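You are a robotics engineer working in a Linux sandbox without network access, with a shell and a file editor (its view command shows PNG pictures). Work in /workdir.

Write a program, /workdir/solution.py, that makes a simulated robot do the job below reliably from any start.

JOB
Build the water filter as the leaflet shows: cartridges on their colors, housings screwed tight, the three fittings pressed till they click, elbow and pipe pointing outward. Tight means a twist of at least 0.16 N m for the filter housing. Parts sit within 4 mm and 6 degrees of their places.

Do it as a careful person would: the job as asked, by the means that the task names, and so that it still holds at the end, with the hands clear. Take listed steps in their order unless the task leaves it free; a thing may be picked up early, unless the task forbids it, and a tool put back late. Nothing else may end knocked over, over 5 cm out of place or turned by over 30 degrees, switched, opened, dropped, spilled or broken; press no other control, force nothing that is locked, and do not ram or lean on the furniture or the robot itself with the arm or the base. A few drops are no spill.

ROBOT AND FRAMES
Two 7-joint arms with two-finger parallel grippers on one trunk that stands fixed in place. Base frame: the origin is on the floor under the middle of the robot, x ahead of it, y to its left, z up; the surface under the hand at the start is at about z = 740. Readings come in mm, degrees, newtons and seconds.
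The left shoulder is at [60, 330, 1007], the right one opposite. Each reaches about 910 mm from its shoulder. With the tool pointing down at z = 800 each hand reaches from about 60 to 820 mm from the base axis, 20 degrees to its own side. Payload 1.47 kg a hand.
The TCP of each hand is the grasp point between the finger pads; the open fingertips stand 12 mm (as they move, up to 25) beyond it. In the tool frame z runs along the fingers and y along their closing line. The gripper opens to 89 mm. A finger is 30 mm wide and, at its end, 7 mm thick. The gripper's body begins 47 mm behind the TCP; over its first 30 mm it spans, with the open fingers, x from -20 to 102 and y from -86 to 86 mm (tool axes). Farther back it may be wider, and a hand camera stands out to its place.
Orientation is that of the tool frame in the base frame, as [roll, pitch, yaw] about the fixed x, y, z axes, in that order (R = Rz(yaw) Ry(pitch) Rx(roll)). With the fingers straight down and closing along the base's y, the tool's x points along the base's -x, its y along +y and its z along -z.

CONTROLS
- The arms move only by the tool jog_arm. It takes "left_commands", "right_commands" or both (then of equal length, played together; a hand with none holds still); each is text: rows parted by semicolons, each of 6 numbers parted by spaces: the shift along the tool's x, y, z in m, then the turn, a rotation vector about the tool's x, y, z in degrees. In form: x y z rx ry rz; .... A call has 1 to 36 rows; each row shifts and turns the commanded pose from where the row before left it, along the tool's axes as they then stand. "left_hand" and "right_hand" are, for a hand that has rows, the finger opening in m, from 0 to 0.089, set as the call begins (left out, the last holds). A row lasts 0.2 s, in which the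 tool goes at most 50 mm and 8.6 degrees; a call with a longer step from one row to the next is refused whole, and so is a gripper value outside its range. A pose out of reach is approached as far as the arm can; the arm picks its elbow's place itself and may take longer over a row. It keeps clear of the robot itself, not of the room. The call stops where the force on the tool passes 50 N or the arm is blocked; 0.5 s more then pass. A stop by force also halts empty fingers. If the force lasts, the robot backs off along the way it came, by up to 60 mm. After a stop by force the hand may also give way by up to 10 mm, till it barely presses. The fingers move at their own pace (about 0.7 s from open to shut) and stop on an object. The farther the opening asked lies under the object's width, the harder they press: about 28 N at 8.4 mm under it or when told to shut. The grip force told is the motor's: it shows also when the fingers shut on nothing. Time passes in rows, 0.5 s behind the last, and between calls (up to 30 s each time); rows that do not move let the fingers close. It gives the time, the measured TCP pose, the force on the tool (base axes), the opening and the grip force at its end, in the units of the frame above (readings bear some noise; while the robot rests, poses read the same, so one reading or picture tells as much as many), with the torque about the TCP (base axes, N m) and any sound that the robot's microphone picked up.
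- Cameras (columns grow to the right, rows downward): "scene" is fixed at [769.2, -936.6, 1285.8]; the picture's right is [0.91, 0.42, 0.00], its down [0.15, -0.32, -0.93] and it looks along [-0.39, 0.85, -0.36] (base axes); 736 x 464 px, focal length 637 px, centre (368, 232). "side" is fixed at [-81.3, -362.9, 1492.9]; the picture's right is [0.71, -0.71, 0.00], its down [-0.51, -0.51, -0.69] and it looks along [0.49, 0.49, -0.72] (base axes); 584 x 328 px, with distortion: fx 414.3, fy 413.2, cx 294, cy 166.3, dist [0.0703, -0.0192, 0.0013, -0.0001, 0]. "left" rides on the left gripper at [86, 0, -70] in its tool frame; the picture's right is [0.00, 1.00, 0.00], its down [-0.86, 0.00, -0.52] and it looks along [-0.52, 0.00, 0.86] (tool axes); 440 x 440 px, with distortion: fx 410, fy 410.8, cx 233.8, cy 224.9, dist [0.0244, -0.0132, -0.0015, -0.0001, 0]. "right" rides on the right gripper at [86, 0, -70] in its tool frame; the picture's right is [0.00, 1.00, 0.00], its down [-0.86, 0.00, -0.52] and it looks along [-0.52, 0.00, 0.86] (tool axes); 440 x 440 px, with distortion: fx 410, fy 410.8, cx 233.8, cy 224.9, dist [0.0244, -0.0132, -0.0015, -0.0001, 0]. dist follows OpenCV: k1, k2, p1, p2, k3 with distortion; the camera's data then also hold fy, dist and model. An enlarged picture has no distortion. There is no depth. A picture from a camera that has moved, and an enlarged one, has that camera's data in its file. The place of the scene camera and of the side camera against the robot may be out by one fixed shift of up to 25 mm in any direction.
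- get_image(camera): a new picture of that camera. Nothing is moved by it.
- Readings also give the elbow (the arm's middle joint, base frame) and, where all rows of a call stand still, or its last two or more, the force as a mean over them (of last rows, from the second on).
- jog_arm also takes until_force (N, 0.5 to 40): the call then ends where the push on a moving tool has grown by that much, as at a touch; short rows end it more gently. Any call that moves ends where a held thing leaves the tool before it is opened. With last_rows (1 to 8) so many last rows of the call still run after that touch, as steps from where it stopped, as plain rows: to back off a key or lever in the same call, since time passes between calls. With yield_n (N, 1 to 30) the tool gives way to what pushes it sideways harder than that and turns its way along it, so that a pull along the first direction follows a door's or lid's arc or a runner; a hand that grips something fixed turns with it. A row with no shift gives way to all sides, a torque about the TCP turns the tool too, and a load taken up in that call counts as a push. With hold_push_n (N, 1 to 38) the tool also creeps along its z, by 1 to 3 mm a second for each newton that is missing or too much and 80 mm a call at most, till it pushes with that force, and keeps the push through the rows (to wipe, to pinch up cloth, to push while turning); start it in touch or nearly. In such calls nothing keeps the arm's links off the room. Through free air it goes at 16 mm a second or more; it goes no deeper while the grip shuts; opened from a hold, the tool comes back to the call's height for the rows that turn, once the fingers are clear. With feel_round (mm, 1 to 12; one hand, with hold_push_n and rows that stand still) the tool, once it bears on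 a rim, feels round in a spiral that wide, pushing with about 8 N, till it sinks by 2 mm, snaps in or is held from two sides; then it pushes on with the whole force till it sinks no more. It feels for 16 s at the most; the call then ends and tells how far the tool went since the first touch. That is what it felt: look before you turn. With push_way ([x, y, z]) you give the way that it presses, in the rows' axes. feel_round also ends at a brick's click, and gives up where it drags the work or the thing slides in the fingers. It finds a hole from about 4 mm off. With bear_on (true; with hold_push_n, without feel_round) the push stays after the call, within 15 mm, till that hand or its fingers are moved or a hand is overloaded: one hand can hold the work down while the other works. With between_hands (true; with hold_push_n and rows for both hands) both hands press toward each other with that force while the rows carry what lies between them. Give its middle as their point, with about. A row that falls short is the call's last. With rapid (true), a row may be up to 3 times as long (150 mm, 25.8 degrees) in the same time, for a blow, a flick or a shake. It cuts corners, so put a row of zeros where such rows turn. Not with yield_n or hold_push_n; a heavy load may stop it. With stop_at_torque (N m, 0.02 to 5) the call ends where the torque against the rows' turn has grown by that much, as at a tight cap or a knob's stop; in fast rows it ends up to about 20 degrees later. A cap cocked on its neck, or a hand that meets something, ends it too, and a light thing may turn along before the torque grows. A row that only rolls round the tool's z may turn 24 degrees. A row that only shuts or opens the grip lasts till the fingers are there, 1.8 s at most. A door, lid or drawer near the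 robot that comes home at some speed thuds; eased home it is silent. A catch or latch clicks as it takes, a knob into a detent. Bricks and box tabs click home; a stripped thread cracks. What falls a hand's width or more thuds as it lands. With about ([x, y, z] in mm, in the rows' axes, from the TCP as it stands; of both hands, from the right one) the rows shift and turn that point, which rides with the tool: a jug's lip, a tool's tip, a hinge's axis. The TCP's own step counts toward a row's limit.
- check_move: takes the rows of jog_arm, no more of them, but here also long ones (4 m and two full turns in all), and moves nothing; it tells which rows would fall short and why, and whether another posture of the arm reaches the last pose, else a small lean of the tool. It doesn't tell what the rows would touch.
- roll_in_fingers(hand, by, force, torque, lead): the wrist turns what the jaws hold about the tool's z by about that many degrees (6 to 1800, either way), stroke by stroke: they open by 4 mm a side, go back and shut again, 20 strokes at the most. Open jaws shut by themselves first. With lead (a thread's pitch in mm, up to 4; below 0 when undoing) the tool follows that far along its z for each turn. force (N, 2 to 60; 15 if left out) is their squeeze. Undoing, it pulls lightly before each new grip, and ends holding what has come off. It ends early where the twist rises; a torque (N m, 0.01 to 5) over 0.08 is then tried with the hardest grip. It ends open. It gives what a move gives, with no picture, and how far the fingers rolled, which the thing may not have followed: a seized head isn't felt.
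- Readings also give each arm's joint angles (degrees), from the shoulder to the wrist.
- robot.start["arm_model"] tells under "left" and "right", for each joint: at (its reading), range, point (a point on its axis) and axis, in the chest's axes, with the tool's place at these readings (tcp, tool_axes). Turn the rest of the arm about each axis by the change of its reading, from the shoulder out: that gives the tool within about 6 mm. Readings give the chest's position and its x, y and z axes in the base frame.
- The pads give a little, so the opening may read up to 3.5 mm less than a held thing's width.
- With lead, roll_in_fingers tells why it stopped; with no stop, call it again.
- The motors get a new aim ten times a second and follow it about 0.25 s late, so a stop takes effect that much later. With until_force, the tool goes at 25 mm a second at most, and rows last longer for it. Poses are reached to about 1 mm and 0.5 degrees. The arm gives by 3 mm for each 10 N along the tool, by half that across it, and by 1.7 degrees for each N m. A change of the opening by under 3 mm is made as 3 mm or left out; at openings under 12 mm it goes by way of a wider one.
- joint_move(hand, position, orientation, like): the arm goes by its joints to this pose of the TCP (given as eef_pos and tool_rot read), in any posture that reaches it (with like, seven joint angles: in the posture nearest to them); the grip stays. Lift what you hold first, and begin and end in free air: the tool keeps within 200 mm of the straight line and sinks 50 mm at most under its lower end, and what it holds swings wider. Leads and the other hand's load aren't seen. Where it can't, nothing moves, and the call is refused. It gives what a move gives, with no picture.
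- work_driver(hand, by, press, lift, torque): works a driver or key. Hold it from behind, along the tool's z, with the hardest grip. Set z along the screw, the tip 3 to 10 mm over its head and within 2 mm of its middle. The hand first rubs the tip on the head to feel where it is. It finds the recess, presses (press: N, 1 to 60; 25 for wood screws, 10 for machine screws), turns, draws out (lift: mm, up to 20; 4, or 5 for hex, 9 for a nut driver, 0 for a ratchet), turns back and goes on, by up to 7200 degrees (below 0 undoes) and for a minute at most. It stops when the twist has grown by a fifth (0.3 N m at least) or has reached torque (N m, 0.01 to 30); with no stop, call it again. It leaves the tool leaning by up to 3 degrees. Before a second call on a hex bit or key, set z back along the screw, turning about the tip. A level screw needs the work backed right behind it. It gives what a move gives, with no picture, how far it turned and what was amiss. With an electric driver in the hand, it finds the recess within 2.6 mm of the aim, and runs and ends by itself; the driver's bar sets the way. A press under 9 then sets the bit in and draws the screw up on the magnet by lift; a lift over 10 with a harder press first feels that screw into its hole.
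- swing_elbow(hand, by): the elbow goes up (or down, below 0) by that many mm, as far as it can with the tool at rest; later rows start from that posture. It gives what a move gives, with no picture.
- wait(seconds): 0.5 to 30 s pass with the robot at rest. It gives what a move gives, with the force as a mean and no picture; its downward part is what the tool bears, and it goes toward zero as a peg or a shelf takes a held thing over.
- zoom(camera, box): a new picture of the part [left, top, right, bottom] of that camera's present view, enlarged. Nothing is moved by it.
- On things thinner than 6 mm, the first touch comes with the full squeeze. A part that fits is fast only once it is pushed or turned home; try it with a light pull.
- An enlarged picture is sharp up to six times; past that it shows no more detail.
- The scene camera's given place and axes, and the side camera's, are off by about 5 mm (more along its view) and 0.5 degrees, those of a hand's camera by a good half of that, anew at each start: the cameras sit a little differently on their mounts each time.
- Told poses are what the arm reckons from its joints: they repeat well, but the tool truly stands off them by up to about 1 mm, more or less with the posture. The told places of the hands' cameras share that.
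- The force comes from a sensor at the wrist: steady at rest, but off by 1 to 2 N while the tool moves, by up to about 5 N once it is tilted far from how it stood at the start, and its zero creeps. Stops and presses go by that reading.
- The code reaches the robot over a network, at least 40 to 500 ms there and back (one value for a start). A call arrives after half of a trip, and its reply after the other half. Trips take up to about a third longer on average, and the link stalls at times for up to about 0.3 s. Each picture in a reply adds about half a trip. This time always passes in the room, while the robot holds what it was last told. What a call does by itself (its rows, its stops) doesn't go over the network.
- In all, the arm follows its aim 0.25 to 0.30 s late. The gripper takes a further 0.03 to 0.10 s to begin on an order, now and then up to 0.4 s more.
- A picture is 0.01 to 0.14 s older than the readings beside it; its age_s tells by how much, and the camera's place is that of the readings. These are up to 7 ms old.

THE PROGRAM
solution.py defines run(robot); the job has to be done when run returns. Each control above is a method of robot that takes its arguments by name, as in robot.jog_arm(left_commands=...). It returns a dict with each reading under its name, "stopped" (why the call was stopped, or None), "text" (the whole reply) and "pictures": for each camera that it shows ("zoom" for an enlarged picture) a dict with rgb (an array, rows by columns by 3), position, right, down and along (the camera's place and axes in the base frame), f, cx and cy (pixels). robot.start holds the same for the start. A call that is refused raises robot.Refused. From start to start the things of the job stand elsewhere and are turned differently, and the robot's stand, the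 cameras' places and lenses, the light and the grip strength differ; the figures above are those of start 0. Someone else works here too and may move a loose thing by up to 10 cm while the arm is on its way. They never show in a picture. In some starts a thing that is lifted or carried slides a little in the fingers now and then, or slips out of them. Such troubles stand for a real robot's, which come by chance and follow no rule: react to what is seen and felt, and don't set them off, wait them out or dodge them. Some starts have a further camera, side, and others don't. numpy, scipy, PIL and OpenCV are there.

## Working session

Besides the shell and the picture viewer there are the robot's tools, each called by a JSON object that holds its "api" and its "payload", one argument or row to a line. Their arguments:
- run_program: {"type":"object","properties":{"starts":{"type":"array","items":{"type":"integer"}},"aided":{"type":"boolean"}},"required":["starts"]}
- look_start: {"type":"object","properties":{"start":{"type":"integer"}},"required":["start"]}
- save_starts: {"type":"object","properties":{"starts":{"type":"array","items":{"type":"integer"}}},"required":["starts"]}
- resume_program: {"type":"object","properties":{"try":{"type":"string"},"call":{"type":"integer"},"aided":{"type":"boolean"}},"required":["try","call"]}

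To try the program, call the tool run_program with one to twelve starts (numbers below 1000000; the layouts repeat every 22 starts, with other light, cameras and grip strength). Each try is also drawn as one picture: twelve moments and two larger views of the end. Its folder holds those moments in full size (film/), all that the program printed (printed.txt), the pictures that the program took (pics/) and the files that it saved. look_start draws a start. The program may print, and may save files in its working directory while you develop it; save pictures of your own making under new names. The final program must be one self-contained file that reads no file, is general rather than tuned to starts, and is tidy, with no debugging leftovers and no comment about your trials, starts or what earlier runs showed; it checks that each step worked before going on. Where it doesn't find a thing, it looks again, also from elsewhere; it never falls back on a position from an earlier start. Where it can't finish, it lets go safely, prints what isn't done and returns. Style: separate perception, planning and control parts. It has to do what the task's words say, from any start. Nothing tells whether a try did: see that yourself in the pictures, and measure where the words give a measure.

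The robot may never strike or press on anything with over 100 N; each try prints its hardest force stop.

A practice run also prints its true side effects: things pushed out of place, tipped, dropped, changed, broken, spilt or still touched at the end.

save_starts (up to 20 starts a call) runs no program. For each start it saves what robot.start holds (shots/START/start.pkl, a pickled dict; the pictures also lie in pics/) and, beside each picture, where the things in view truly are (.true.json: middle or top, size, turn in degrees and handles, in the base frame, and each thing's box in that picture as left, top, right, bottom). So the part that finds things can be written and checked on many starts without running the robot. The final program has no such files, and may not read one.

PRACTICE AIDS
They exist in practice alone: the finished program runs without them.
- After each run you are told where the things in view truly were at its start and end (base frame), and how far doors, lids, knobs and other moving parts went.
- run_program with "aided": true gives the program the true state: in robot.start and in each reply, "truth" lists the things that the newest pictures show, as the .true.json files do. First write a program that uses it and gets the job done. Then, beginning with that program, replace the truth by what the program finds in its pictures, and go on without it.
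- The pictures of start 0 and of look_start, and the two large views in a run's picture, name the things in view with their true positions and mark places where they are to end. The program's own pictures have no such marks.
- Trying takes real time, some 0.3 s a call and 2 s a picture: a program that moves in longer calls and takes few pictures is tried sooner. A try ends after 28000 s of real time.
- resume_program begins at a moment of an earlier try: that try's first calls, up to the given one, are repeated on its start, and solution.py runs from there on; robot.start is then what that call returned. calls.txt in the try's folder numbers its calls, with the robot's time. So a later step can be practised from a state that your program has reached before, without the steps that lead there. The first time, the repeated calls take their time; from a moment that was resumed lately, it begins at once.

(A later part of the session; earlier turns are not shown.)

```bash
cd /workdir && cat src/45_finder.py
```

```text
# =============================================================================
# Perception: the model of the table, and finding things on it
# =============================================================================

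LEAST_RATING = 0.36


@dataclass(eq=False)
class Thing:
    kind: Kind
    pose: np.ndarray = None         # None while it isn't known where the thing is

    @property
    def solids(self):
        return [solid.moved(self.pose) for solid in self.kind.shape.solids]

    @property
    def points(self):
        return apply(self.pose, self.kind.shape.points)

    @property
    def middle(self):
        return apply(self.pose, self.kind.shape.middle)


class World:
    """Where the things are believed to be."""

    def __init__(self):
        self.board, self.leaflet, self.base = Thing(BOARD), Thing(LEAFLET), Thing(BASE)
        self.parts = [Thing(kind) for kind in PARTS]

    def things(self, but=()):
        return [thing for thing in (self.board, self.leaflet, self.base, *self.parts)
                if thing.pose is not None and thing not in but]

    def solids(self, but=()):
        return [solid for thing in self.things(but) for solid in thing.solids]

    def floor(self, points, kind=None):
        """The height of the table, the board or the base's plate under the points."""
        height = np.full(points.shape[:-1], TABLE_TOP)
        for top, half in ((self.board, BOARD_HALF), (self.base, BASE_HALF)):
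            if top.kind is kind or kind is LEAFLET:
                break
            if top.pose is not None:
                over = (np.abs(apply(inverse(top.pose), points)[..., :2]) <= half).all(-1)
                height = np.where(over, top.pose[2, 3], height)
        return height

    def has_room(self, thing, pose):
        """Whether the thing can be there: on the table, and not inside another."""
        if thing is self.board:
            return True
        points = apply(pose, thing.kind.shape.points)
        on_table = apply(inverse(self.board.pose), points.mean(0))[1] > -BOARD_HALF[1] - TABLE_RIM
        sunk = [(solid.distance(points) < -4).mean() for solid in self.solids(but=(thing, self.board))]
        return on_table and sum(sunk) < 0.03

    def settled(self, kind, pose):
        """The pose raised or lowered till the thing touches what is under it."""
        points = apply(pose, kind.shape.points)
        return shift(0, 0, (self.floor(points, kind) - points[:, 2]).max()) @ pose


class Evidence:
    """A picture prepared for trying very many poses against it."""

    DIRECTIONS = 8

    def __init__(self, view, colour, screens, tolerance):
        self.view, self.colour = view, view.likeness(colour)
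        rows, columns = np.gradient(view.tones(1.0) * np.float32([0.7, 1, 1]), axis=(0, 1))
        xx, yy, xy = (columns ** 2).sum(2), (rows ** 2).sum(2), (rows * columns).sum(2)
        strength = (xx + yy) / (xx + yy + 0.035 ** 2)
        along = np.arctan2(2 * xy, xx - yy) + np.pi
        self.scale = view.focal / (view.eye[2] - TABLE_TOP)
        pixels = tolerance * self.scale
        disc = cv2.getStructuringElement(cv2.MORPH_ELLIPSE, (2 * round(0.6 * pixels) + 1,) * 2)
        self.edges = np.stack([cv2.GaussianBlur(cv2.dilate(
            np.float32(strength * ramp(np.cos(along - angle), 0.2, 0.9)), disc), (0, 0), pixels / 2)
            for angle in np.linspace(0, 2 * np.pi, self.DIRECTIONS, False)])
        self.clear = np.ones(self.colour.shape, np.uint8)
        for screen in [*view.fingers, *screens]:
            outline, depth = view.project(screen.surface(screen.reach / 3))
            if (depth > 20).any():
                cv2.fillConvexPoly(self.clear, cv2.convexHull(np.int32(outline[depth > 20])), 0)
        self.clear[[0, -1]] = self.clear[:, [0, -1]] = 0

    def _locate(self, places, offsets):
        pose, view = self.view.pose, self.view
        local = (np.float32((places - pose[:3, 3]) @ pose[:3, :3]).T[:, :, None]
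                 + np.float32(offsets @ pose[:3, :3]).T[:, None])
        rays = local[:2] / np.maximum(local[2], 1)
        column, row = (np.clip(rays[k] * view.focal + np.float32(view.centre[k] + 0.5), 0,
                               view.size[k] - 1).astype(np.int32) for k in (0, 1))
        return rays, row, column

    def colour_at(self, places, offsets):
        """For each place, the sum of the colour's likeness at the offsets, and how many show."""
        _, row, column = self._locate(places, offsets)
        clear = self.clear[row, column]
        return np.array([(self.colour[row, column] * clear).sum(1), clear.sum(1)])

    def busy_at(self, places, offset, radius):
        """For each place, how full of edges the picture is around the offset."""
        size = 2 * round(radius * self.scale) + 1
        _, row, column = self._locate(places, offset)
        return cv2.blur(self.edges.max(0) * self.clear, (size, size))[row, column][:, 0]

    def edges_at(self, places, offsets, tangents):
        """The same for the strength of edges that run along the tangents."""
        rays, row, column = self._locate(places, offsets)
        x, y, z = np.float32(tangents @ self.view.pose[:3, :3]).T
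        angle = np.arctan2(y - rays[1] * z, x - rays[0] * z)
        direction = np.rint(angle * (self.DIRECTIONS / np.pi)).astype(np.int32) % self.DIRECTIONS
        clear = self.clear[row, column]
        return np.array([(self.edges[direction, row, column] * clear).sum(1), clear.sum(1)])


@dataclass
class Search:
    """Where to look for a thing's middle, and how finely."""
    low: np.ndarray
    high: np.ndarray
    step: float = 3.0
    headings: np.ndarray = field(default_factory=lambda: np.arange(0, 360, 10))


def propose(world, kind, rests, views, search, screens, count=8):
    """The likeliest rough poses of a thing, out of all places, rests and headings."""
    shape = kind.shape
    grid = np.stack(np.meshgrid(*(np.arange(low, high, search.step) for low, high
                                  in zip(search.low[:2], search.high[:2])), [0]), -1).reshape(-1, 3)
    grid[:, 2] = world.floor(grid, kind)
    evidence = [Evidence(view, kind.colour, screens, search.step) for view in views]
    found = []
    for rest in rests:
        key = min(shape.spots, key=lambda spot: np.linalg.norm(spot - shape.middle))
        rest = shift(*-apply(rest, key)[:2], -apply(rest, shape.points)[:, 2].min()) @ rest
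        key = apply(rest, key)[None]
        places = grid if kind is BOARD else grid[promising(evidence, grid, key, kind)]
        near = [(item, item.view.shows(places + key, border=-30 - 0.4 * np.ptp(shape.points, axis=0).max()))
                for item in evidence]
        marks = thinned(np.stack(shape.edges(apply(inverse(rest), (0, -1, 450))), 1), 60)
        spots = thinned(shape.spots, 20)
        period = 1 if kind.round and abs(rest[2, 2]) > 0.9 else 180 if kind.reversible else 360
        for angle in search.headings[search.headings < period]:
            pose = turn(Z, angle) @ rest
            edge, colour = np.zeros((2, 2, len(places)))
            for item, shown in near:
                colour[:, shown] += item.colour_at(places[shown], apply(pose, spots))
                edge[:, shown] += item.edges_at(places[shown], apply(pose, marks[:, 0]),
                                                marks[:, 1] @ pose[:3, :3].T)
            score = (edge[0] / (edge[1] + 0.25 * len(marks))
                     * (0.2 + colour[0] / (colour[1] + 0.1 * len(spots))))
            found += [(score[k], shift(places[k]) @ pose) for k in np.argsort(-score)[:12]]
    chosen = []
    for _, pose in sorted(found, key=lambda entry: -entry[0]):
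        if len(chosen) < count and all(mismatch(kind, pose, other) > 3 * search.step for other in chosen):
            chosen.append(pose)
    return chosen


def promising(evidence, grid, key, kind):
    """The places where the colour shows; for a thing of no hue, edges have to be near too."""
    keep = np.zeros(len(grid), bool)
    for item in evidence:
        hopeful = item.colour_at(grid, key)[0] > 0.3
        if kind.colour not in HUES:
            hopeful &= item.busy_at(grid, key, 0.12 * np.ptp(kind.shape.points, axis=0).max()) > 0.25
        keep |= hopeful
    return keep


def mismatch(kind, pose, other):
    """How far apart two poses put the ends of a thing, alike ends counting as the same."""
    low, high = kind.shape.points.min(0), kind.shape.points.max(0)
    ends = [low[2] * Z, high[2] * Z] + ([] if kind.round else [high[0] * X + high[2] * Z, low])
    here, there = apply(pose, ends), apply(other, ends)
    return min(np.linalg.norm(here - there[::way], axis=1).max()
               for way in ((1, -1) if kind.reversible else (1,)))


def colour_support(kind, pose, views, screens=()):
    """The share of the thing's visible surface that has its colour."""
    spots, values = apply(pose, kind.shape.spots), []
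    for view in views:
        shown = view.shows(spots, screens)
        if shown.any():
            values += list(sample(view.likeness(kind.colour), view.project(spots[shown])[0][None])[0])
    return float(np.mean(values or [0]))


def rating(kind, pose, views, screens=()):
    """From 0 to 1, how well the pictures show this thing in this pose."""
    support, count = edge_support(kind.shape, pose, views, screens)
    return support * count / (count + 10) * (0.25 + 0.75 * colour_support(kind, pose, views, screens))


def refine(world, kind, pose, views, screens, spreads):
    """Fits a thing that rests on something: level if the pictures agree, else leaning."""
    shape = kind.shape
    attitude = nearest_rest(kind, pose)
    flat = world.settled(kind, attitude)
    pose_level = fit_pose(shape, Belief(flat, (20, 20, 0.4, 0.4, 0.4, 30)), views, spreads, screens)
    if kind not in PARTS:
        return pose_level
    leaning = fit_pose(shape, Belief(pose, (20, 20, 6, 12, 12, 30)), views, spreads, screens)
    leaning = fit_pose(shape, Belief(world.settled(kind, leaning), (20, 20, 1.5, 12, 12, 30)), views,
                       spreads[-2:], screens, start=leaning)
    gain = (edge_support(shape, leaning, views, screens)[0]
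            - edge_support(shape, pose_level, views, screens)[0])
    return leaning if gain > 0.04 else pose_level


def nearest_rest(kind, pose):
    """The pose tipped by the least angle into an attitude in which the thing rests."""
    turns = []
    for rest in kind.rests + kind.rare_rests + (UPTURNED,) * kind.reversible:
        up = pose[:3, :3] @ rest[2, :3]
        if kind.round and abs(rest[2, 2]) < 0.5:
            up = unit(Z - pose[:3, 2] * pose[2, 2] + 1e-6 * pose[:3, 0])
        turns.append((angle_between(up, Z), np.cross(up, Z) + 1e-12))
    angle, axis = min(turns, key=lambda entry: entry[0])
    return turn(axis, angle, apply(pose, kind.shape.middle)) @ pose


def detect(world, thing, views, search):
    """The thing's best pose in the pictures, with its rating; known things are left out."""
    kind = thing.kind
    screens = world.solids(but=(thing, world.board))
    best = 0.0, None
    for rests in (kind.rests, kind.rare_rests):
        if best[0] < LEAST_RATING:
            for pose in propose(world, kind, rests, views, search, screens):
                pose = refine(world, kind, pose, views, screens, (1.5 * search.step, 3, 2, 1.2, 1))
                score = rating(kind, pose, views, screens)
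                if score > best[0] and world.has_room(thing, pose):
                    best = score, pose
    return best
```

```bash
cd /workdir && cat src/50_planning.py
```

```text
# =============================================================================
# Planning: grasps
# =============================================================================

PAD_HALF = 16.0         # half of a finger's width
FLOOR_GAP = 1.5         # left between a fingertip and what it reaches down to


@dataclass(eq=False)
class Grasp:
    pose: np.ndarray    # of the tool, in the part's frame
    width: float
    cost: float = 0.0
    play: float = 7.0   # how far each open finger stands from the part

    @property
    def opening(self):
        return min(round(self.width + 2 * self.play), FULL_OPENING) if self.width else 0

    @property
    def tilt(self):
        return angle_between(self.pose[:3, 2], -Z)


def tip_frame(tilt, depth, height, flip):
    """The tool's axes at the fingertips, for a hand that leans from a part's axis toward its +x.

    The pads reach `depth` past the axis and come down to `height` on it.
    """
    sine, cosine = np.sin(np.radians(tilt)), np.cos(np.radians(tilt))
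    return (shift(PAD_HALF * cosine - depth, 0, height + PAD_HALF * sine) @ turn(Y, tilt)
            @ FINGERS_DOWN @ turn(Z, 180 * flip))


@lru_cache(maxsize=None)
def skin(kind):
    return np.vstack([solid.surface(1.5) for solid in kind.shape.solids])


def pinch(kind, frame):
    """The grasp that the pads make when they close from this tip frame; None if it is unsound."""
    local = apply(inverse(frame), skin(kind))
    between = local[(np.abs(local[:, 0]) < PAD_HALF + 1.5) & (local[:, 2] < 1.5) & (local[:, 2] > -40)]
    if not len(between):
        return None
    low, high = between[:, 1].min(), between[:, 1].max()
    held = between[(np.abs(between[:, 0]) < PAD_HALF - 2.5) & (between[:, 2] < -2.5)]
    sides = [held[np.abs(held[:, 1] - end) < 0.15][:, ::2] for end in (low, high)]
    if not (len(sides[0]) and len(sides[1])) or high - low > FULL_OPENING - 12:
        return None
    skew = distance.cdist(*(thinned(side, 60) for side in sides)).min() / (high - low)
    span = max(np.linalg.norm(np.ptp(side, axis=0)) for side in sides)
    if skew > 0.13 or span < 3:
        return None
    pose = frame @ shift(0, (low + high) / 2, -fingertip(high - low))
    return Grasp(pose, high - low, 1.5 * ramp(span, 18, 3) + 4 * skew)


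def grasps(world, kind, pose):
    """Ways to hold a part, cheapest first, each with the part's poses in which it may be used."""
    flipped = shift(0, 0, kind.length) @ UPTURNED
    found = []
    for part in [pose] + [pose @ flipped] * kind.reversible:
        up = part[2, :3]
        if kind.round and abs(up[2]) < 0.75:
            part = part @ turn(Z, heading(up))
        if up[2] > 0.75:
            found += standing_grasps(kind, part, np.eye(4))
        elif up[2] > -0.75:
            found += lying_grasps(world, kind, part)
        elif not kind.reversible:
            found += standing_grasps(kind, part, flipped)
    found = [(replace(grasp, play=play, cost=grasp.cost + extra), poses) for grasp, poses in found
             if grasp for play, extra in ((7.0, 0), (3.5, 1.5))]
    return sorted(found, key=lambda entry: entry[0].cost)


def standing_grasps(kind, pose, top):
    turns = [turn(Z, angle) for angle in range(0, 360, 15)]
    found = []
    for tilt, height in itertools.product((0, 15, 30, 45, 60), kind.holds):
        depth = PAD_HALF * np.cos(np.radians(tilt)) + 10 * np.sin(np.radians(tilt))
        for side in [np.eye(4)] if kind.round else turns:
            grasp = pinch(kind, top @ side @ tip_frame(tilt, depth, height, 0))
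            if grasp:
                grasp.cost += tilt / 25 + 0.15 * kind.holds.index(height)
                poses = [pose @ way for way in turns] if kind.round else [pose]
                found += [(replace(grasp, pose=grasp.pose @ turn(Z, flip)), poses)
                          for flip in ((0, 180) if tilt else (0,))]
    return found


def lying_grasps(world, kind, pose):
    above = turn(Z, heading(pose[2, :3]))
    found = []
    for tilt, height in itertools.product((45, 38, 52, 30, 60, 70, 90), kind.holds):
        depth = PAD_HALF * np.cos(np.radians(tilt)) + 14 * np.sin(np.radians(tilt))
        grasp = pinch(kind, above @ tip_frame(tilt, depth, height, 0))
        width = grasp.width if grasp else 24
        for _ in range(2):
            tool = pose @ above @ tip_frame(tilt, depth, height, 0)
            tips = apply(tool, [(x, y * (width / 2 + reach), 0) for x in (-PAD_HALF, 0, PAD_HALF)
                                for y in (-1, 1) for reach in (0, 7, 14)])
            depth -= max(0, (world.floor(tips) + FLOOR_GAP - tips[:, 2]).max())
        grasp = pinch(kind, above @ tip_frame(tilt, depth, height, 0))
        if grasp:
            grasp.cost += abs(tilt - 45) / 40
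            found += [(replace(grasp, pose=grasp.pose @ turn(Z, flip)), [pose]) for flip in (0, 180)]
    return found


def presses(kind):
    """Ways to push a fitting home: shut fingers on its top, or for the pipe pads on its shoulder."""
    found = []
    for tilt, side, flip in itertools.product((0, 10, 20, 30, 40, 50, 60), range(0, 360, 15), (0, 1)):
        cosine = np.cos(np.radians(tilt))
        if kind is PIPE and tilt >= 30:
            frame, width = tip_frame(tilt, 2 * PAD_HALF * cosine - 1, 40, flip), 9.6
        elif kind is not PIPE and tilt <= 30 and (tilt or not flip):
            frame, width = tip_frame(tilt, PAD_HALF * cosine * (2 if tilt else 1), kind.length, flip), 0
        else:
            continue
        found.append(Grasp(turn(Z, side) @ frame @ shift(0, 0, -fingertip(width)), width,
                           abs(tilt - 40 * (kind is PIPE)) / 20, play=5.0))
    return found


# =============================================================================
# Planning: free room, reach and routes
# =============================================================================

APPROACH = 60.0         # the empty hand comes this far along its own axis
ROBOT_BODY = [Box((-300, -200, 0), (110, 200, 1800))]


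class Room:
    """What an arm has to keep clear of."""

    SIDE, BACK = 560.0, 560.0       # how far beyond the board's middle there is sure to be no wall
    SIGHT = 45.0                    # clearances are told up to this size

    def __init__(self, world, but=(), more=()):
        self.solids = [*ROBOT_BODY, *more]
        self.limit = np.array([1000.0, 700.0])
        for thing in world.things(but):
            slab = shift(0, 0, -2 * (thing.kind in (BOARD, BASE)))
            self.solids += [thing.solids[0].moved(slab), *thing.solids[1:]]
        if world.board.pose is not None:
            self.limit = np.maximum(world.board.pose[:2, 3] + (self.BACK, self.SIDE), 620)
        if world.leaflet.pose is None:
            edge = 540 if world.board.pose is None else world.board.pose[0, 3] + BOARD_HALF[1] + 30
            self.solids.append(Box((edge, -450, TABLE_TOP), (1100, 450, 1005)))

    def clearance(self, points):
        """For each set of points, its least distance from anything; level tops count 2 mm lower."""
        gap = np.minimum(points[..., 2].min(1) - TABLE_TOP + 2, (self.limit - points[..., :2].max(1)).min(1))
        return np.minimum(gap, least_distance(self.solids, points, self.SIGHT))


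def least_distance(solids, points, sight):
    centres = (points.min(1) + points.max(1)) / 2
    radii = np.linalg.norm(points.max(1) - centres, axis=1)
    gap = np.full(len(points), sight)
    for solid in solids:
        near = (solid.distance(centres) < radii + gap) & (gap > 0)
        if near.any():
            gap[near] = np.minimum(gap[near], solid.distance(points[near]).min(1))
    return gap


def posture_costs(chain, room, joints):
    """A price for each posture that grows as joints near their limits and links near things."""
    links = chain.link_points(joints)
    tools = chain.forward(joints)[0]
    gap = np.minimum.reduce([links[..., 2].min(1) - TABLE_TOP,
                             (room.limit - links[..., :2].max(1)).min(1),
                             least_distance(room.solids, links[:, 2:], 120.0)]) - chain.LINK_RADIUS
    column = np.stack([np.tile(chain.shoulder - k * 70 * Z, (len(joints), 1)) for k in range(4)], 1)
    hand = apply(tools, [(0, 0, -20), (0, 0, -100), (70, 0, -80), (0, 0, -190)])
    own = np.concatenate([column, links[:, :6]], 1)
    gap = np.minimum(gap, np.linalg.norm(hand[:, :, None] - own[:, None], axis=3).min((1, 2)) - 115)
    spare = chain.spare(joints)
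    return np.where((gap > 8) & (spare > 3), 2 * ramp(gap, 45, 8) + 1.5 * ramp(spare, 20, 3), np.inf)


def solve_postures(chain, room, tools, also):
    """Postures for the tool poses from which the poses in `also` can be reached too, with prices."""
    joints, costs = np.zeros((len(tools), 7)), np.full(len(tools), np.inf)
    wrists = tools[:, :3, 3] - 250 * tools[:, :3, 2] - chain.shoulder
    for swivel in (0, 45, -45):
        todo = np.flatnonzero((costs > 1.5) & (np.linalg.norm(wrists, axis=1) < 800))
        if not len(todo):
            break
        found, reached = chain.postures(tools[todo], swivel)
        todo, found = todo[reached], found[reached]
        if not len(todo):
            continue
        price = posture_costs(chain, room, found)
        farther = tools[todo].copy()
        farther[:, :3, 3] += 12 * unit(wrists[todo])
        for poses in (farther, *(poses[todo] for poses in also)):
            near, reached = chain.follow(found, poses)
            jump = np.degrees(np.abs(near - found).max(1))
            price = np.maximum(price, np.where(reached & (jump < 50), ramp(jump, 25, 50)
                                               + posture_costs(chain, room, near), np.inf))
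        price += abs(swivel) / 90
        better = price < costs[todo]
        joints[todo[better]], costs[todo[better]] = found[better], price[better]
    return joints, costs


def route(chain, room, start, goal, opening, load=None):
    """Postures between which the arm can swing by its joints from start to goal, or None."""
    body = np.vstack([thinned(points, 150) for points in hand_points(round(opening))]
                     + ([] if load is None else [thinned(load, 120)]))

    def is_clear(one, other):
        count = int(np.degrees(np.abs(other - one).max()) / 2.5) + 2
        joints = np.linspace(one, other, count)
        tools = chain.forward(joints)[0]
        points = apply(tools, body)
        gap = room.clearance(points)
        moved = [np.linalg.norm(points - points[end], axis=2).max(1) for end in (0, -1)]
        wanted = np.minimum(22, np.minimum(gap[0] + 0.1 * moved[0], gap[-1] + 0.1 * moved[1]) - 1)
        places = tools[:, :3, 3]
        bulge = np.linalg.norm(places - np.linspace(places[0], places[-1], count), axis=1).max()
        return ((gap >= wanted).all() and bulge < 170
                and places[:, 2].min() > places[[0, -1], 2].min() - 40
                and np.isfinite(posture_costs(chain, room, joints[1:-1] if count > 2 else joints[1:])).all())

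    def raised(joints, height):
        tool = chain.forward(joints)[0][0]
        for inward in (0, 0.5, 1.0):
            step = height * (Z + inward * unit((chain.shoulder - tool[:3, 3]) * (1, 1, 0)))
            found, reached = chain.follow(joints, (shift(step) @ tool)[None], rounds=12)
            if reached[0]:
                return found[0]
        return joints

    lifts = sorted(itertools.product((0, 35, 70, 120, 190, 280), repeat=2), key=sum)
    for through_middle, (first, second) in itertools.product((False, True), lifts):
        stops = [raised(start, first)] * (first > 0) + [raised(goal, second)] * (second > 0)
        if through_middle:
            middle = (raised(start, first) + raised(goal, second)) / 2
            middle[[1, 3, 4, 5]] = np.radians([-25, 115, 0, 75])
            stops.insert(int(first > 0), middle)
        if all(is_clear(*leg) for leg in itertools.pairwise([start, *stops, goal])):
            return stops + [goal]
    return None


# =============================================================================
# Planning: moving a part
# =============================================================================

@dataclass(eq=False)
class Target:
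    """Where a part is to be set down."""
    pose: np.ndarray
    entry: float = 0.0          # how deep it goes into or over something there
    host: Thing = None          # what takes it, if not just a level top
    any_heading: bool = False
    most_tilt: float = 180.0    # of the hand against the part's axis


@dataclass(eq=False)
class Reach:
    """A posture in which an arm holds a part, that stands in this pose, with this grasp."""
    arm: "Arm"
    grasp: Grasp
    pose: np.ndarray
    joints: np.ndarray
    cost: float

    @property
    def tool(self):
        return self.pose @ self.grasp.pose


@dataclass(eq=False)
class Move:
    pick: Reach
    place: Reach
    target: Target

    @property
    def cost(self):
        travel = np.abs(self.pick.joints - self.place.joints).max()
        travel += np.abs(self.pick.joints - self.pick.arm.joints).max()
        return self.pick.grasp.cost + self.pick.cost + self.place.cost + 0.12 * travel


class Planner:
    """Finds which arm can take a part how, and put it where."""

    def __init__(self, world, arms):
        self.world, self.arms = world, arms
        self.active = None          # the arm that is over the table; the other one is parked
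        self.failed = []            # (arm, tool pose) that went wrong and isn't tried again

    def room(self, arm, but=()):
        other = next(other for other in self.arms if other is not arm)
        return Room(self.world, but, other.chain.solids(other.parking))

    def reaches(self, thing, options, lift, arms=None, touching=False):
        """Those of the (grasp, part's pose) options that the arms can take up and leave again."""
        costs = self.hand_costs(thing, options, lift, touching)
        options = [option for option, cost in zip(options, costs) if cost < np.inf]
        if not options:
            return []
        tools = np.array([pose @ grasp.pose for grasp, pose in options])
        also = (tools @ shift(0, 0, -APPROACH), shift(0, 0, lift) @ tools)
        found = []
        for arm in arms or self.arms:
            joints, prices = solve_postures(arm.chain, self.room(arm, (thing,)), tools, also)
            prices += costs[costs < np.inf] + 0.4 * (arm is not self.active)
            for failed_arm, tool in self.failed:
                prices += 4 * (failed_arm is arm) * (np.abs(tools - tool) < [0.3, 0.3, 0.3, 25]).all((1, 2))
            found += [Reach(arm, grasp, pose, posture, price)
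                      for (grasp, pose), posture, price in zip(options, joints, prices) if price < np.inf]
        return found

    def hand_costs(self, thing, options, lift, touching=False):
        """A price for each option that grows as the hand comes near things."""
        room, costs = Room(self.world, (thing,)), np.zeros(len(options))
        own = {grasp: fits_round(thing.kind, grasp, touching) for grasp in {grasp for grasp, _ in options}}
        costs += [0 if own[grasp] else np.inf for grasp, _ in options]
        tools = np.array([pose @ grasp.pose for grasp, pose in options])
        sizes = [(round(grasp.width), grasp.opening) for grasp, _ in options]
        for size in set(sizes):
            shut, opened = hand_points(size[0]), hand_points(size[1])
            stages = [(opened, 0, 0), (shut, 0, 0), (opened, APPROACH / 3, 0), (opened, APPROACH, 0),
                      (shut, 0, lift / 3), (shut, 0, lift)]
            for (tips, body), back, up in stages:
                for points, least, ample in ((tips, 3.0, 9.0), (body, 7.0, 25.0)):
                    todo = np.flatnonzero([size == other for other in sizes] & (costs < np.inf))
                    if len(todo):
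                        gap = room.clearance(apply(shift(0, 0, up) @ tools[todo] @ shift(0, 0, -back), points))
                        costs[todo] = np.maximum(costs[todo], np.where(gap < least, np.inf,
                                                                       2 * ramp(gap, ample, least)))
        return costs

    def places(self, thing, grasps_, target, arms=None):
        """The reaches with which the part, held with one of these grasps, gets to the target."""
        centre = apply(target.pose, thing.kind.shape.middle * (abs(target.pose[2, 2]) < 0.5))
        axis = target.pose[:3, 2] if target.host else Z
        headings = range(0, 360, 15) if target.any_heading or thing.kind.round else (0,)
        poses = [turn(axis, angle, centre) @ target.pose for angle in headings]
        if not (target.host or thing.kind.round and abs(target.pose[2, 2]) > 0.5):
            gaps = Room(self.world, (thing,)).clearance(apply(shift(0, 0, 12) @ np.array(poses),
                                                              thing.kind.shape.points))
            poses = [pose for pose, gap in zip(poses, gaps) if gap > 12]
        options = [(grasp, pose) for grasp in grasps_ if grasp.tilt <= target.most_tilt for pose in poses]
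        return self.reaches(thing, options, target.entry + 20, arms) if options else []

    def move(self, thing, pose, target):
        """The best way to bring the part from this pose to the target in one grip, or None."""
        best, ways = None, grasps(self.world, thing.kind, pose)
        ways = [way for way in ways if way[0].tilt <= target.most_tilt]
        while ways and (best is None or ways[0][0].cost + 1.2 < best.cost):
            count = max(1, 96 // len(ways[0][1]))
            batch, ways = ways[:count], ways[count:]
            picks = self.reaches(thing, [(grasp, part) for grasp, parts in batch for part in parts], 45)
            usable = sorted({pick.grasp for pick in picks}, key=lambda grasp: grasp.cost)
            while usable and (best is None or usable[0].cost + 1.2 < best.cost):
                count = 6 if target.any_heading or thing.kind.round else 96
                places, usable = self.places(thing, usable[:count], target), usable[count:]
                moves = [Move(pick, place, target) for pick in picks for place in places
                         if pick.grasp is place.grasp and pick.arm is place.arm]
                best = min(moves + [best] * bool(best), key=lambda move: move.cost, default=None)
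        return best

    def plan(self, thing, goal):
        """The next move on the part's way to the goal: straight there, or to where it is regripped."""
        direct = self.move(thing, thing.pose, goal)
        if direct and direct.cost < 7:
            return direct
        fallback = None
        for target in self.stopovers(thing, goal):
            first = self.move(thing, thing.pose, target)
            second = first and self.move(thing, first.place.pose, goal)
            if second:
                return direct if direct and direct.cost < max(first.cost, second.cost) + 2 else first
            fallback = fallback or first
        return direct or fallback

    def stopovers(self, thing, goal):
        """Places where the part may be set down on its way, the handiest first."""
        kind, world = thing.kind, self.world
        spots = self.free_spots(thing, goal.pose[:3, 3])
        if kind is PIPE:
            targets = [Target(world.board.pose @ shift(PIPE_HOLDER), HOLDER_HEIGHT, world.board, True),
                       replace(goal, any_heading=True, most_tilt=180)]
        else:
            targets = [Target(shift(spot), any_heading=True) for spot in spots]
        lying = [rest for rest in kind.rests if abs(rest[2, 2]) < 0.5]
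        return targets + [Target(world.settled(kind, shift(spot - apply(rest, kind.shape.middle)) @ rest),
                                 any_heading=True) for spot in spots[:4] for rest in lying]

    def free_spots(self, thing, toward, count=7):
        """Clear places on the board, near the way from the part to a point and in easy reach."""
        board = self.world.board.pose
        spots = apply(board, [(x, y, 0) for x in range(-375, 376, 25) for y in range(-125, 126, 25)])
        others = self.world.solids(but=(thing, self.world.board)) + self.world.board.solids[1:]
        gap = least_distance(others, (spots + 12 * Z)[:, None], 110.0)
        stretch = np.min([np.abs(np.linalg.norm((spots - arm.chain.shoulder)[:, :2], axis=1) - 480)
                          for arm in self.arms], axis=0)
        detour = np.linalg.norm(spots - thing.middle, axis=1) + np.linalg.norm(spots - toward, axis=1)
        costs = np.where(gap > 48, detour / 200 + stretch / 100 - gap / 25, np.inf)
        chosen = []
        while len(chosen) < count and costs.min() < np.inf:
            chosen.append(spots[costs.argmin()])
            costs[np.linalg.norm(spots - chosen[-1], axis=1) < 85] = np.inf
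        return chosen


def fits_round(kind, grasp, touching):
    """Whether the hand gets to the grasp without meeting the part anywhere but with its pads."""
    for opening, back in ((grasp.opening, 0), (grasp.opening, APPROACH / 3), (round(grasp.width), 0)):
        tips, body = hand_points(opening)
        tool = grasp.pose @ shift(0, 0, -back)
        shut = opening < grasp.opening or not opening
        for points, least in ((tips, -2.0 if shut or touching else 2.0), (body, 2.5 if shut else 4.0)):
            if min(solid.distance(apply(tool, points)).min() for solid in kind.shape.solids) < least:
                return False
    return True
```

```bash
cd /workdir && for f in src/60_control.py dev/t_plan.py dev/ds.py dev/lib.py dev/t_det.py dev/x_phys.py dev/xlib.py dev/x_survey.py; do echo "#### $f"; cat $f; done
```

```text
#### src/60_control.py

# =============================================================================
# Control
# =============================================================================

class Rig:
    """The link to the robot, with its newest readings."""

    def __init__(self, robot):
        self.robot, self.reading = robot, dict(robot.start)
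        chest = make_pose(np.array(self.reading["chest axes"]).T, self.reading["chest position"])
        self.arms = {hand: Arm(self, hand, Chain(self.reading["arm_model"][hand], chest))
                     for hand in HANDS}

    def call(self, control, **arguments):
        reply = getattr(self.robot, control)(**arguments)
        self.reading.update(reply)
        return reply


class Arm:
    """One arm with its gripper and its camera; all poses are given in the base frame."""

    def __init__(self, rig, hand, chain):
        self.rig, self.hand, self.chain = rig, hand, chain
        self.mount = Mount()

    def _read(self, name):
        return np.array(self.rig.reading[f"{self.hand}_{name}"], float)

    @property
    def pose(self):
        rotation = Rotation.from_euler("xyz", self._read("tool_rot"), degrees=True)
        return make_pose(rotation.as_matrix(), self._read("eef_pos"))

    @property
    def joints(self):
        return np.radians(self._read("joint angles"))

    @property
    def opening(self):
        return float(self._read("opening"))

    @property
    def force(self):
        return self._read("contact_force")

    @property
    def torque(self):
        return self._read("torque")

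    def jog(self, poses, opening=None, **options):
        """Plays one row for each pose; gives the last reply."""
        rows, last = [], self.pose
        for pose in poses:
            step = inverse(last) @ pose
            numbers = np.r_[step[:3, 3] / 1000, np.degrees(rotation_vector(step[:3, :3]))]
            rows.append(" ".join(f"{n:.6f}" for n in numbers))
            last = pose
        if opening is not None:
            options[f"{self.hand}_hand"] = min(max(opening, 0), FULL_OPENING) / 1000
        for first in range(0, len(rows), 36):
            options[f"{self.hand}_commands"] = ";".join(rows[first:first + 36])
            reply = self.rig.call("jog_arm", **options)
            if reply["stopped"]:
                break
        return reply

    def move(self, target, stride=25.0, **options):
        """Goes straight to the target, by at most `stride` mm a row."""
        step = difference(target, self.pose, np.zeros(3))
        rows = max(np.linalg.norm(step[:3]) / stride, np.degrees(np.linalg.norm(step[3:])) / 6, 1)
        return self.jog(interpolate(self.pose, target, int(np.ceil(rows))), **options)

    def move_joints(self, joints):
        tool = self.chain.forward(joints)[0][0]
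        angles = Rotation.from_matrix(tool[:3, :3]).as_euler("xyz", degrees=True)
        return self.rig.call("joint_move", hand=self.hand, position=tool[:3, 3].tolist(),
                             orientation=angles.tolist(), like=np.degrees(joints).tolist())

    def set_opening(self, opening):
        return self.jog([self.pose], opening)

    def rest(self, seconds=0.5):
        return self.rig.call("wait", seconds=seconds)

    def camera(self):
        """A view without a picture, from where the camera now is."""
        return View(self.rig.robot.start["pictures"][self.hand], self.mount, self.pose,
                    self.opening, told=self.pose @ CAMERA_IN_TOOL)

    def look(self, points=None):
        """A picture of the resting hand's camera, enlarged to frame the points if given."""
        if points is None:
            picture = self.rig.call("get_image", camera=self.hand)["pictures"][self.hand]
        else:
            box = self.camera().frame(points)
            picture = self.rig.call("zoom", camera=self.hand, box=box)["pictures"]["zoom"]
        return View(picture, self.mount, self.pose, self.opening)

#### dev/t_plan.py
import os; os.environ['OMP_NUM_THREADS']=os.environ['OPENBLAS_NUM_THREADS']='1'
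exec(open('/workdir/dev/ds.py').read())
class FakeArm:
    def __init__(s,hand,st):
        chest=make_pose(np.array(st["chest axes"]).T,st["chest position"]); s.hand=hand; s.chain=Chain(st['arm_model'][hand],chest)
        side=1 if hand=='left' else -1
        s.parking=s.chain.postures((shift(290,side*440,1120)@turn(Z,180+side*25)@FINGERS_DOWN)[None])[0][0]; s.joints=s.parking
st=pickle.load(open('/workdir/shots/0/start.pkl','rb'))
HT=float(os.environ.get('HT',20))
def goals(w):
    B=w.base.pose; g=[]
    for s in SOCKETS: g.append((RISER,Target(B@shift(s-RISER_DEPTH*Z),28,w.base)))
    for s,c in zip(SOCKETS,('white','black','orange')): g.append((CARTRIDGES[c],Target(B@shift(s),52,w.base)))
    for s in SOCKETS: g.append((HOUSING,Target(B@shift(s+6*Z),75,w.base,most_tilt=HT)))
    g+=[(KNOB,Target(B@shift(PINS['knob']),13,w.base)),(ELBOW,Target(B@shift(PINS['elbow'])@turn(Z,180),13,w.base)),(PIPE,Target(B@shift(PINS['pipe']),13,w.base))]
    return g
def sim(w,name):
    arms=[FakeArm(h,st) for h in HANDS]; P=Planner(w,arms); done=[]; line=f'{name}: '; t0=time.time()
    for kind,goal in goals(w):
        cands=[p for p in w.parts if p.kind is kind and p not in done]
        for step in range(4):
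            t1=time.time()
            for th in cands:
                m=P.plan(th,goal)
                if m: break
            if not m: line+=f'{kind.name[:3]}:NONE '; th.pose=goal.pose; done.append(th); break
            cands=[th]; arm=m.pick.arm; ch=arm.chain
            if P.active not in (None,arm): P.active.joints=P.active.parking
            P.active=arm; r=''
            q=ch.follow(m.pick.joints,(m.pick.tool@shift(0,0,-APPROACH))[None])[0][0]
            a=route(ch,P.room(arm),arm.joints,q,m.pick.grasp.opening)
            q0=ch.follow(m.pick.joints,(shift(0,0,45)@m.pick.tool)[None])[0][0]; q1=ch.follow(m.place.joints,(shift(0,0,m.target.entry+20)@m.place.tool)[None])[0][0]
            b=route(ch,P.room(arm,(th,)),q0,q1,m.pick.grasp.width,apply(inverse(m.pick.grasp.pose),kind.shape.points))
            arm.joints=ch.follow(m.place.joints,(m.place.tool@shift(0,0,-APPROACH))[None])[0][0]
            th.pose=m.place.pose
            tag='' if m.target is goal else '>'+('H' if m.target.host is w.board else 'P' if m.target.host else 'S' if th.pose[2,2]>.5 else 'L')
            line+=f'{kind.name[:3]}{tag}{arm.hand[0].upper()}{m.pick.grasp.tilt:.0f}c{m.cost:.0f}{"" if a and b else "[NOROUTE]"}{f"({time.time()-t1:.0f}s)" if time.time()-t1>5 else ""} '
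            if m.target is goal: done.append(th); break
        else: line+='LOOP '; th.pose=goal.pose; done.append(th)
        if kind in (KNOB,ELBOW,PIPE):
            rs=P.reaches(th,[(g,th.pose) for g in presses(kind)],0,touching=True)
            b=min(rs,key=lambda r:r.cost+r.grasp.cost,default=None); line+=f'press{b.grasp.tilt:.0f}c{b.cost:.0f} ' if b else 'press:NONE '
    return line+f't={time.time()-t0:.0f}'
def one(s): return sim(load_world(s),s)
if __name__=='__main__':
    for l in pmap(one,[int(a) for a in sys.argv[1:]] or [start_of(p) for p in DATA if start_of(p) not in (22,23,25)]): print(l,flush=True)
#### dev/ds.py
import sys; sys.path.insert(0,'/workdir/dev'); import lib,pickle,json,glob,time; lib.load(globals())
from sheet import sheet
np.set_printoptions(precision=1, suppress=True, linewidth=170); cv2.setNumThreads(1)
def load_views(path):
    cams={h:Camera() for h in HANDS}; out=[]
    for tag,h,d in pickle.load(open(path,'rb')):
        if 'lens' in d:
            pic=dict(rgb=d['rgb'],f=d['focal'][0],fy=d['focal'][1],cx=d['centre'][0]+.5,cy=d['centre'][1]+.5,dist=d['lens'])
        else: pic=d['picture']
        v=View(pic,cams[h],d['tool'],d['opening']); v.tag=tag; v.hand=h
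        out.append(v)
    return out,cams
def overlay(v,items,scale=1.5,gamma=0.8):
    im=cv2.resize((255*(v.rgb/255.)**gamma).astype('u1'),None,fx=scale,fy=scale,interpolation=cv2.INTER_CUBIC)
    for k,(shape,pose) in enumerate(items):
        p,_=shape.edges(apply(inverse(pose),v.eye)); p=apply(pose,p); p=p[v.shows(p)]
        for u in (v.project(p)[0]+.5)*scale-.5: cv2.circle(im,tuple(int(round(x*8)) for x in u),6,[(255,0,255),(0,255,255),(255,255,0)][k%3],-1,cv2.LINE_AA,3)
    return im
def rect(v,o,ex,ey,ur,vr,s,g=5):
    u=np.arange(*ur,1/s); w=np.arange(*vr,1/s); U,V=np.meshgrid(u,w)
    im=cv2.remap(v.rgb,v.project(np.array(o)+U[...,None]*np.array(ex)+V[...,None]*np.array(ey))[0].astype('f4'),None,cv2.INTER_CUBIC)
    im=(255*(im/255.)**0.7).astype('u1')
    for a in range(-600,600,g):
        x=int(round((a-u[0])*s))
        if a%(2*g)==0: cv2.putText(im,str(a),(x-10,12),0,0.38,(255,255,0)); cv2.putText(im,str(a),(0,int((a-w[0])*s)+3),0,0.38,(255,255,0))
        for b in range(-600,600,g): cv2.circle(im,(x,int(round((b-w[0])*s))),1,(255,0,0),-1)
    return im
def true_things(start):
    out=[]
    for s in (start%22,start%22+22):
        for f in glob.glob(f'/workdir/shots/{s}/pics/*.true.json'):
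            for t in json.load(open(f))['things']:
                if not any(o['name']==t['name'] and np.linalg.norm(np.subtract(o['centre'],t['centre']))<10 for o in out): out.append(t)
    return out
def true_of(start,name): return [t for t in true_things(start) if all(w in t['name'] for w in name.split()) and (name=='leaflet' or 'leaflet' not in t['name'])]
DATA=sorted(glob.glob('/workdir/runs/009_start*/shots.pkl'))+sorted(glob.glob('/workdir/runs/008_start*/shots.pkl'))
def start_of(path): return int(path.split('start')[-1].split('/')[0])
def pmap(f,items):
    import multiprocessing as mp
    with mp.get_context('fork').Pool(2) as p:
        for r in p.imap(f,items): yield r
KINDS={k.name:k for k in [BOARD,LEAFLET,BASE,*PARTS]}
def load_world(s):
    w=World(); free=[w.board,w.leaflet,w.base,*w.parts]
    for name,pose in pickle.load(open(f'/workdir/dev/world_{s}.pkl','rb')):
        t=next(t for t in free if t.kind.name==name and t.pose is None); t.pose=pose
    return w
def survey_views(s):
    vs,cams=load_views([p for p in DATA if start_of(p)==s][0]); vs=[v for v in vs if v.tag=='survey']
    for h in HANDS: calibrate(cams[h],[v for v in vs if v.hand==h])
    return vs
def closeup(vs,P,items,half=90,size=400):
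    v=min(vs,key=lambda v:np.linalg.norm(v.project(np.array(P,float))[0]-[233,190])); sc=size/2/half
    im=overlay(v,items,sc); c=((v.project(np.array(P,float))[0]+.5)*sc).astype(int)
    return np.pad(im,((size,size),(size,size),(0,0)))[c[1]+size//2:c[1]+size*3//2,c[0]+size//2:c[0]+size*3//2]
#### dev/lib.py
import glob,os,sys
def source(names=None):
    fs=sorted(glob.glob('/workdir/src/*.py'))
    if names: fs=[f for f in fs if os.path.basename(f)[:2] in names]
    return ''.join(open(f).read() for f in fs)
def load(g,names=None):
    import types
    for f in sorted(glob.glob('/workdir/src/*.py')):
        if names and os.path.basename(f)[:2] not in names: continue
        exec(compile(open(f).read(),f,'exec'),g)
if __name__=='__main__':
    s=source()
    for e in sys.argv[1:]: s+='\n'+open(e).read()
    open('/workdir/solution.py','w').write(s.rstrip('\n')+'\n'); compile(s,'solution.py','exec'); print(len(s.splitlines()),'lines')
#### dev/t_det.py
import os; os.environ['OMP_NUM_THREADS']=os.environ['OPENBLAS_NUM_THREADS']='1'
exec(open('/workdir/dev/ds.py').read())
def one(path):
    s=start_of(path); vs,cams=load_views(path); vs=[v for v in vs if v.tag=='survey']; t0=time.time()
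    for h in HANDS: calibrate(cams[h],[v for v in vs if v.hand==h])
    w=World(); line=f'{s}: '
    def do(th,search):
        nonlocal line
        t1=time.time(); r,pose=detect(w,th,vs,search); th.pose=pose
        tr=true_of(s,th.kind.name); ref=th.middle if th.kind is not LEAFLET else apply(pose,[0,96,0])
        e=min([np.linalg.norm((ref-t['centre'])[:2 if th.kind not in PARTS else 3]) for t in tr] or [-1])
        line+=f'{th.kind.name[:3]} {r:.2f}/{e:.0f}{"!!" if e>5 else ""} ' if (r<.55 or e>5) else ''
        T.append(round(time.time()-t1,1))
    T=[]
    do(w.board,Search(np.array([250,-200]),np.array([750,350]),10,np.arange(-100,-79,2)))
    do(w.leaflet,Search(w.board.pose[:3,3]+[185,-500,0],w.board.pose[:3,3]+[450,400,0],4,np.arange(-130,-49,3)))
    b=w.board.pose[:3,3]; S=Search(b+[-195,-560,0],b+[400,560,0])
    do(w.base,Search(S.low,S.high,6,np.arange(0,360,6)))
    for p in w.parts: do(p,S)
    line+='null: '
    for k in dict.fromkeys(PARTS):
        k.rare_rests=[]; r,pose=detect(w,Thing(k),vs,S); line+='' if r<.3 else f'{k.name[:3]} {r:.2f}{apply(pose,k.shape.middle).round()} '
    pickle.dump([(t.kind.name,t.pose) for t in w.things()],open(f'/workdir/dev/world_{s}.pkl','wb'))
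    return line+f' t={time.time()-t0:.0f}'
sel=[p for p in DATA if len(sys.argv)<2 or str(start_of(p)) in sys.argv[1:]]
for l in pmap(one,sel): print(l,flush=True)
#### dev/x_phys.py
def tool_at(P,yaw): return shift(P)@turn(Z,yaw)@FINGERS_DOWN
def st(arm,tag,r=None):
    extra=''
    if r:
        extra={k:v for k,v in r.items() if not k.startswith(('left','right','chest','text','pictures','truth','time')) and v is not None}
    print(f"{tag}: t={arm.rig.reading['time_s']} p={arm.pose[:3,3]} F={arm.force} M={arm.torque.round(2).tolist()} o={arm.opening} g={arm._read('gripper_force')}",extra)
def calib(arm,B,T):
    vs=[]
    for az,el in ((0,60),(100,75),(200,60),(290,75)):
        if goto(arm,cam_tool(B,az,el,300)): arm.rest(); vs.append(snap(arm,'base'))
    T=fit_pose(base_shape(),T,vs,Belief(T,(50,50,50,0.2,0.2,20)),(5,3,2,1,.6,.4),mount=arm.mount)
    d=difference(arm.mount.correction,np.eye(4),np.zeros(3)); print('cal',T[:3,3],heading(T[:3,0]),d[:3],np.degrees(d[3:]).round(2).tolist())
    return T
def pick(arm,S,P,w,height,yaw=180,pre=None):
    T=shift(P); top=P[2]+height
    G=tool_at(np.array(P)+Z*(height+fingertip(w)),yaw)
    goto(arm,shift(0,0,130)@G); arm.move(shift(0,0,60)@G,opening=pre or w+20); arm.rest()
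    v=snap(arm,'pre'); T=fit_pose(S,T,[v],Belief(T,(3,3,.5,.2,.2,1)),(2,1,.5)); print('seen',T[:3,3])
    G=tool_at(T[:3,3]+Z*(height+fingertip(w)),yaw)
    arm.move(shift(0,0,25)@G); arm.move(G,stride=5,until_force=5); st(arm,'at',arm.set_opening(0))
    H=inverse(arm.pose)@T
    arm.move(shift(0,0,130)@G); arm.rest(); st(arm,'lifted'); v=snap(arm,'hand')
    T2=fit_pose(S,arm.pose@H,[v],Belief(arm.pose@H,(2,2,2,2,2,2)),(2,1,.5)); H2=inverse(arm.pose)@T2
    print('inhand',H[:3,3],H2[:3,3],H2[:3,2].round(3).tolist(),edge_support(S,T2,v))
    return H2
def over(arm,T,place,H,clear,yaw=180):
    G=tool_at(apply(T,place),yaw)@shift(-H[:3,3])
    goto(arm,shift(0,0,clear+70)@G); arm.move(shift(0,0,clear)@G); arm.rest(); v=snap(arm,'over')
    T=fit_pose(base_shape(),T,[v],Belief(T,(2,2,.5,.1,.1,.3)),(1.5,1,.5)); print('base',T[:3,3])
    return tool_at(apply(T,place),yaw)@shift(-H[:3,3])
def probe(arm,G,z0,z1,dz,limit):
    arm.move(shift(0,0,z0)@G)
    for z in np.arange(z0-dz,z1-.01,-dz):
        r=arm.move(shift(0,0,z)@G); ex={k:v for k,v in r.items() if not k.startswith(('left','right','chest','text','pictures','truth','time')) and v is not None}
        print('  aim',z,'got',(arm.pose[:3,3]-G[:3,3]),arm.force,ex or '')
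        if arm.force[2]>limit: break
def run(robot):
    rig=Rig(robot); L,R=rig.arms['left'],rig.arms['right']
    goto(L,shift(300,480,1080)@turn(Z,120)@FINGERS_DOWN)
    B=np.array([448,59,790.]); T=calib(R,B,shift(448,59,784)@turn(Z,-90))
    H=pick(R,riser_shape(),[448,-146,752],14,48)
    G=over(R,T,SOCKETS[2],H,30)
    probe(R,G,4,-24,2,12)
    st(R,'zero row',R.jog([R.pose]*2)); st(R,'zero row',R.jog([R.pose]*2))
    R.set_opening(35); R.move(shift(0,0,130)@G)
    H=pick(R,cartridge_shape(),[582,90,752],40,50)
    G=over(R,T,SOCKETS[2],H,75)
    R.move(shift(0,0,60)@G); r=R.move(shift(0,0,-5)@G,stride=5,until_force=8); st(R,'cart',r); print(R.pose[:3,3]-G[:3,3]); print(r['text'][-300:])
    R.set_opening(60); R.move(shift(0,0,130)@G)
    H=pick(R,knob_shape(),[591,-296,752],28,7)
    G=over(R,T,PINS['knob'],H,35,yaw=0)
    probe(R,G,16,-12,1.5,38)
    R.move(shift(0,0,6)@R.pose,stride=1); st(R,'pull')
    R.set_opening(50); R.move(shift(0,0,130)@G); snap(R,'end')
    dump()
#### dev/xlib.py

# ---- experiment helpers (dev only)
import pickle, time
np.set_printoptions(precision=1, suppress=True, linewidth=170)
SHOTS=[]
def cam_tool(P,az,el,dist,roll=0):
    a=-np.r_[np.cos(np.radians(el))*level(az)[:2],np.sin(np.radians(el))]
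    right=np.cross(a,Z) if el<89.9 else level(az+90); right=-unit(np.cross(Z,level(az)))
    down=np.cross(a,right)
    C=make_pose(np.c_[right,down,a],np.array(P)-dist*a)@turn(Z,roll)
    return C@inverse(CAMERA_IN_TOOL)
def goto(arm,T):
    for sw in (0,30,-30,60,-60):
        q,ok=arm.chain.postures(T[None],sw)
        if ok[0] and arm.chain.spare(q)[0]>3:
            arm.move_joints(q[0]); return True
    print('no ik',T[:3,3]); return False
def snap(arm,tag,P=None,half=None):
    v=arm.look(None if P is None else np.array(P)+half*np.array([X,-X,Y,-Y,Z,-Z]))
    SHOTS.append((tag,arm.hand,dict(v.__dict__,mount=None,fingers=None)))
    return v
def dump(): pickle.dump(SHOTS,open('shots.pkl','wb'))
def truth(r,name): return [t for t in r['truth'] if name in t['name']]
#### dev/x_survey.py
def overhead(arm,x,y,z=1230,az=0):
    down=-level(az); C=make_pose(np.c_[np.cross(down,-Z),down,-Z],(x,y,z))
    return C@inverse(CAMERA_IN_TOOL)
def run(robot):
    rig=Rig(robot); L,R=rig.arms['left'],rig.arms['right']
    B=np.array(truth(robot.start,'base')[0]['centre'])
    park={L:shift(300,480,1100)@turn(Z,200)@FINGERS_DOWN,R:shift(300,-480,1100)@turn(Z,160)@FINGERS_DOWN}
    goto(L,overhead(L,340,430)); snap(L,'survey')
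    for arm,spots in ((R,((620,-260),(620,-30),(340,-30),(340,-260))),(L,((620,430),(620,200),(340,200)))):
        for x,y in spots:
            goto(arm,overhead(arm,x,y)); snap(arm,'survey')
        az=heading(B-arm.chain.shoulder)
        P=B.copy(); P[2]=940
        if np.hypot(*(P-arm.chain.shoulder)[:2])<660 and goto(arm,shift(P)@turn(Z,180+az-135)@FINGERS_DOWN):
            for k in range(4):
                if k: arm.jog([arm.pose@turn(Z,-18*j) for j in range(1,6)])
                arm.rest(); snap(arm,'turn')
            for o in (60,30): arm.set_opening(o); arm.rest(); snap(arm,'fingers')
            arm.set_opening(89); arm.move(shift(0,0,120)@arm.pose)
        goto(arm,park[arm])
    dump()
```

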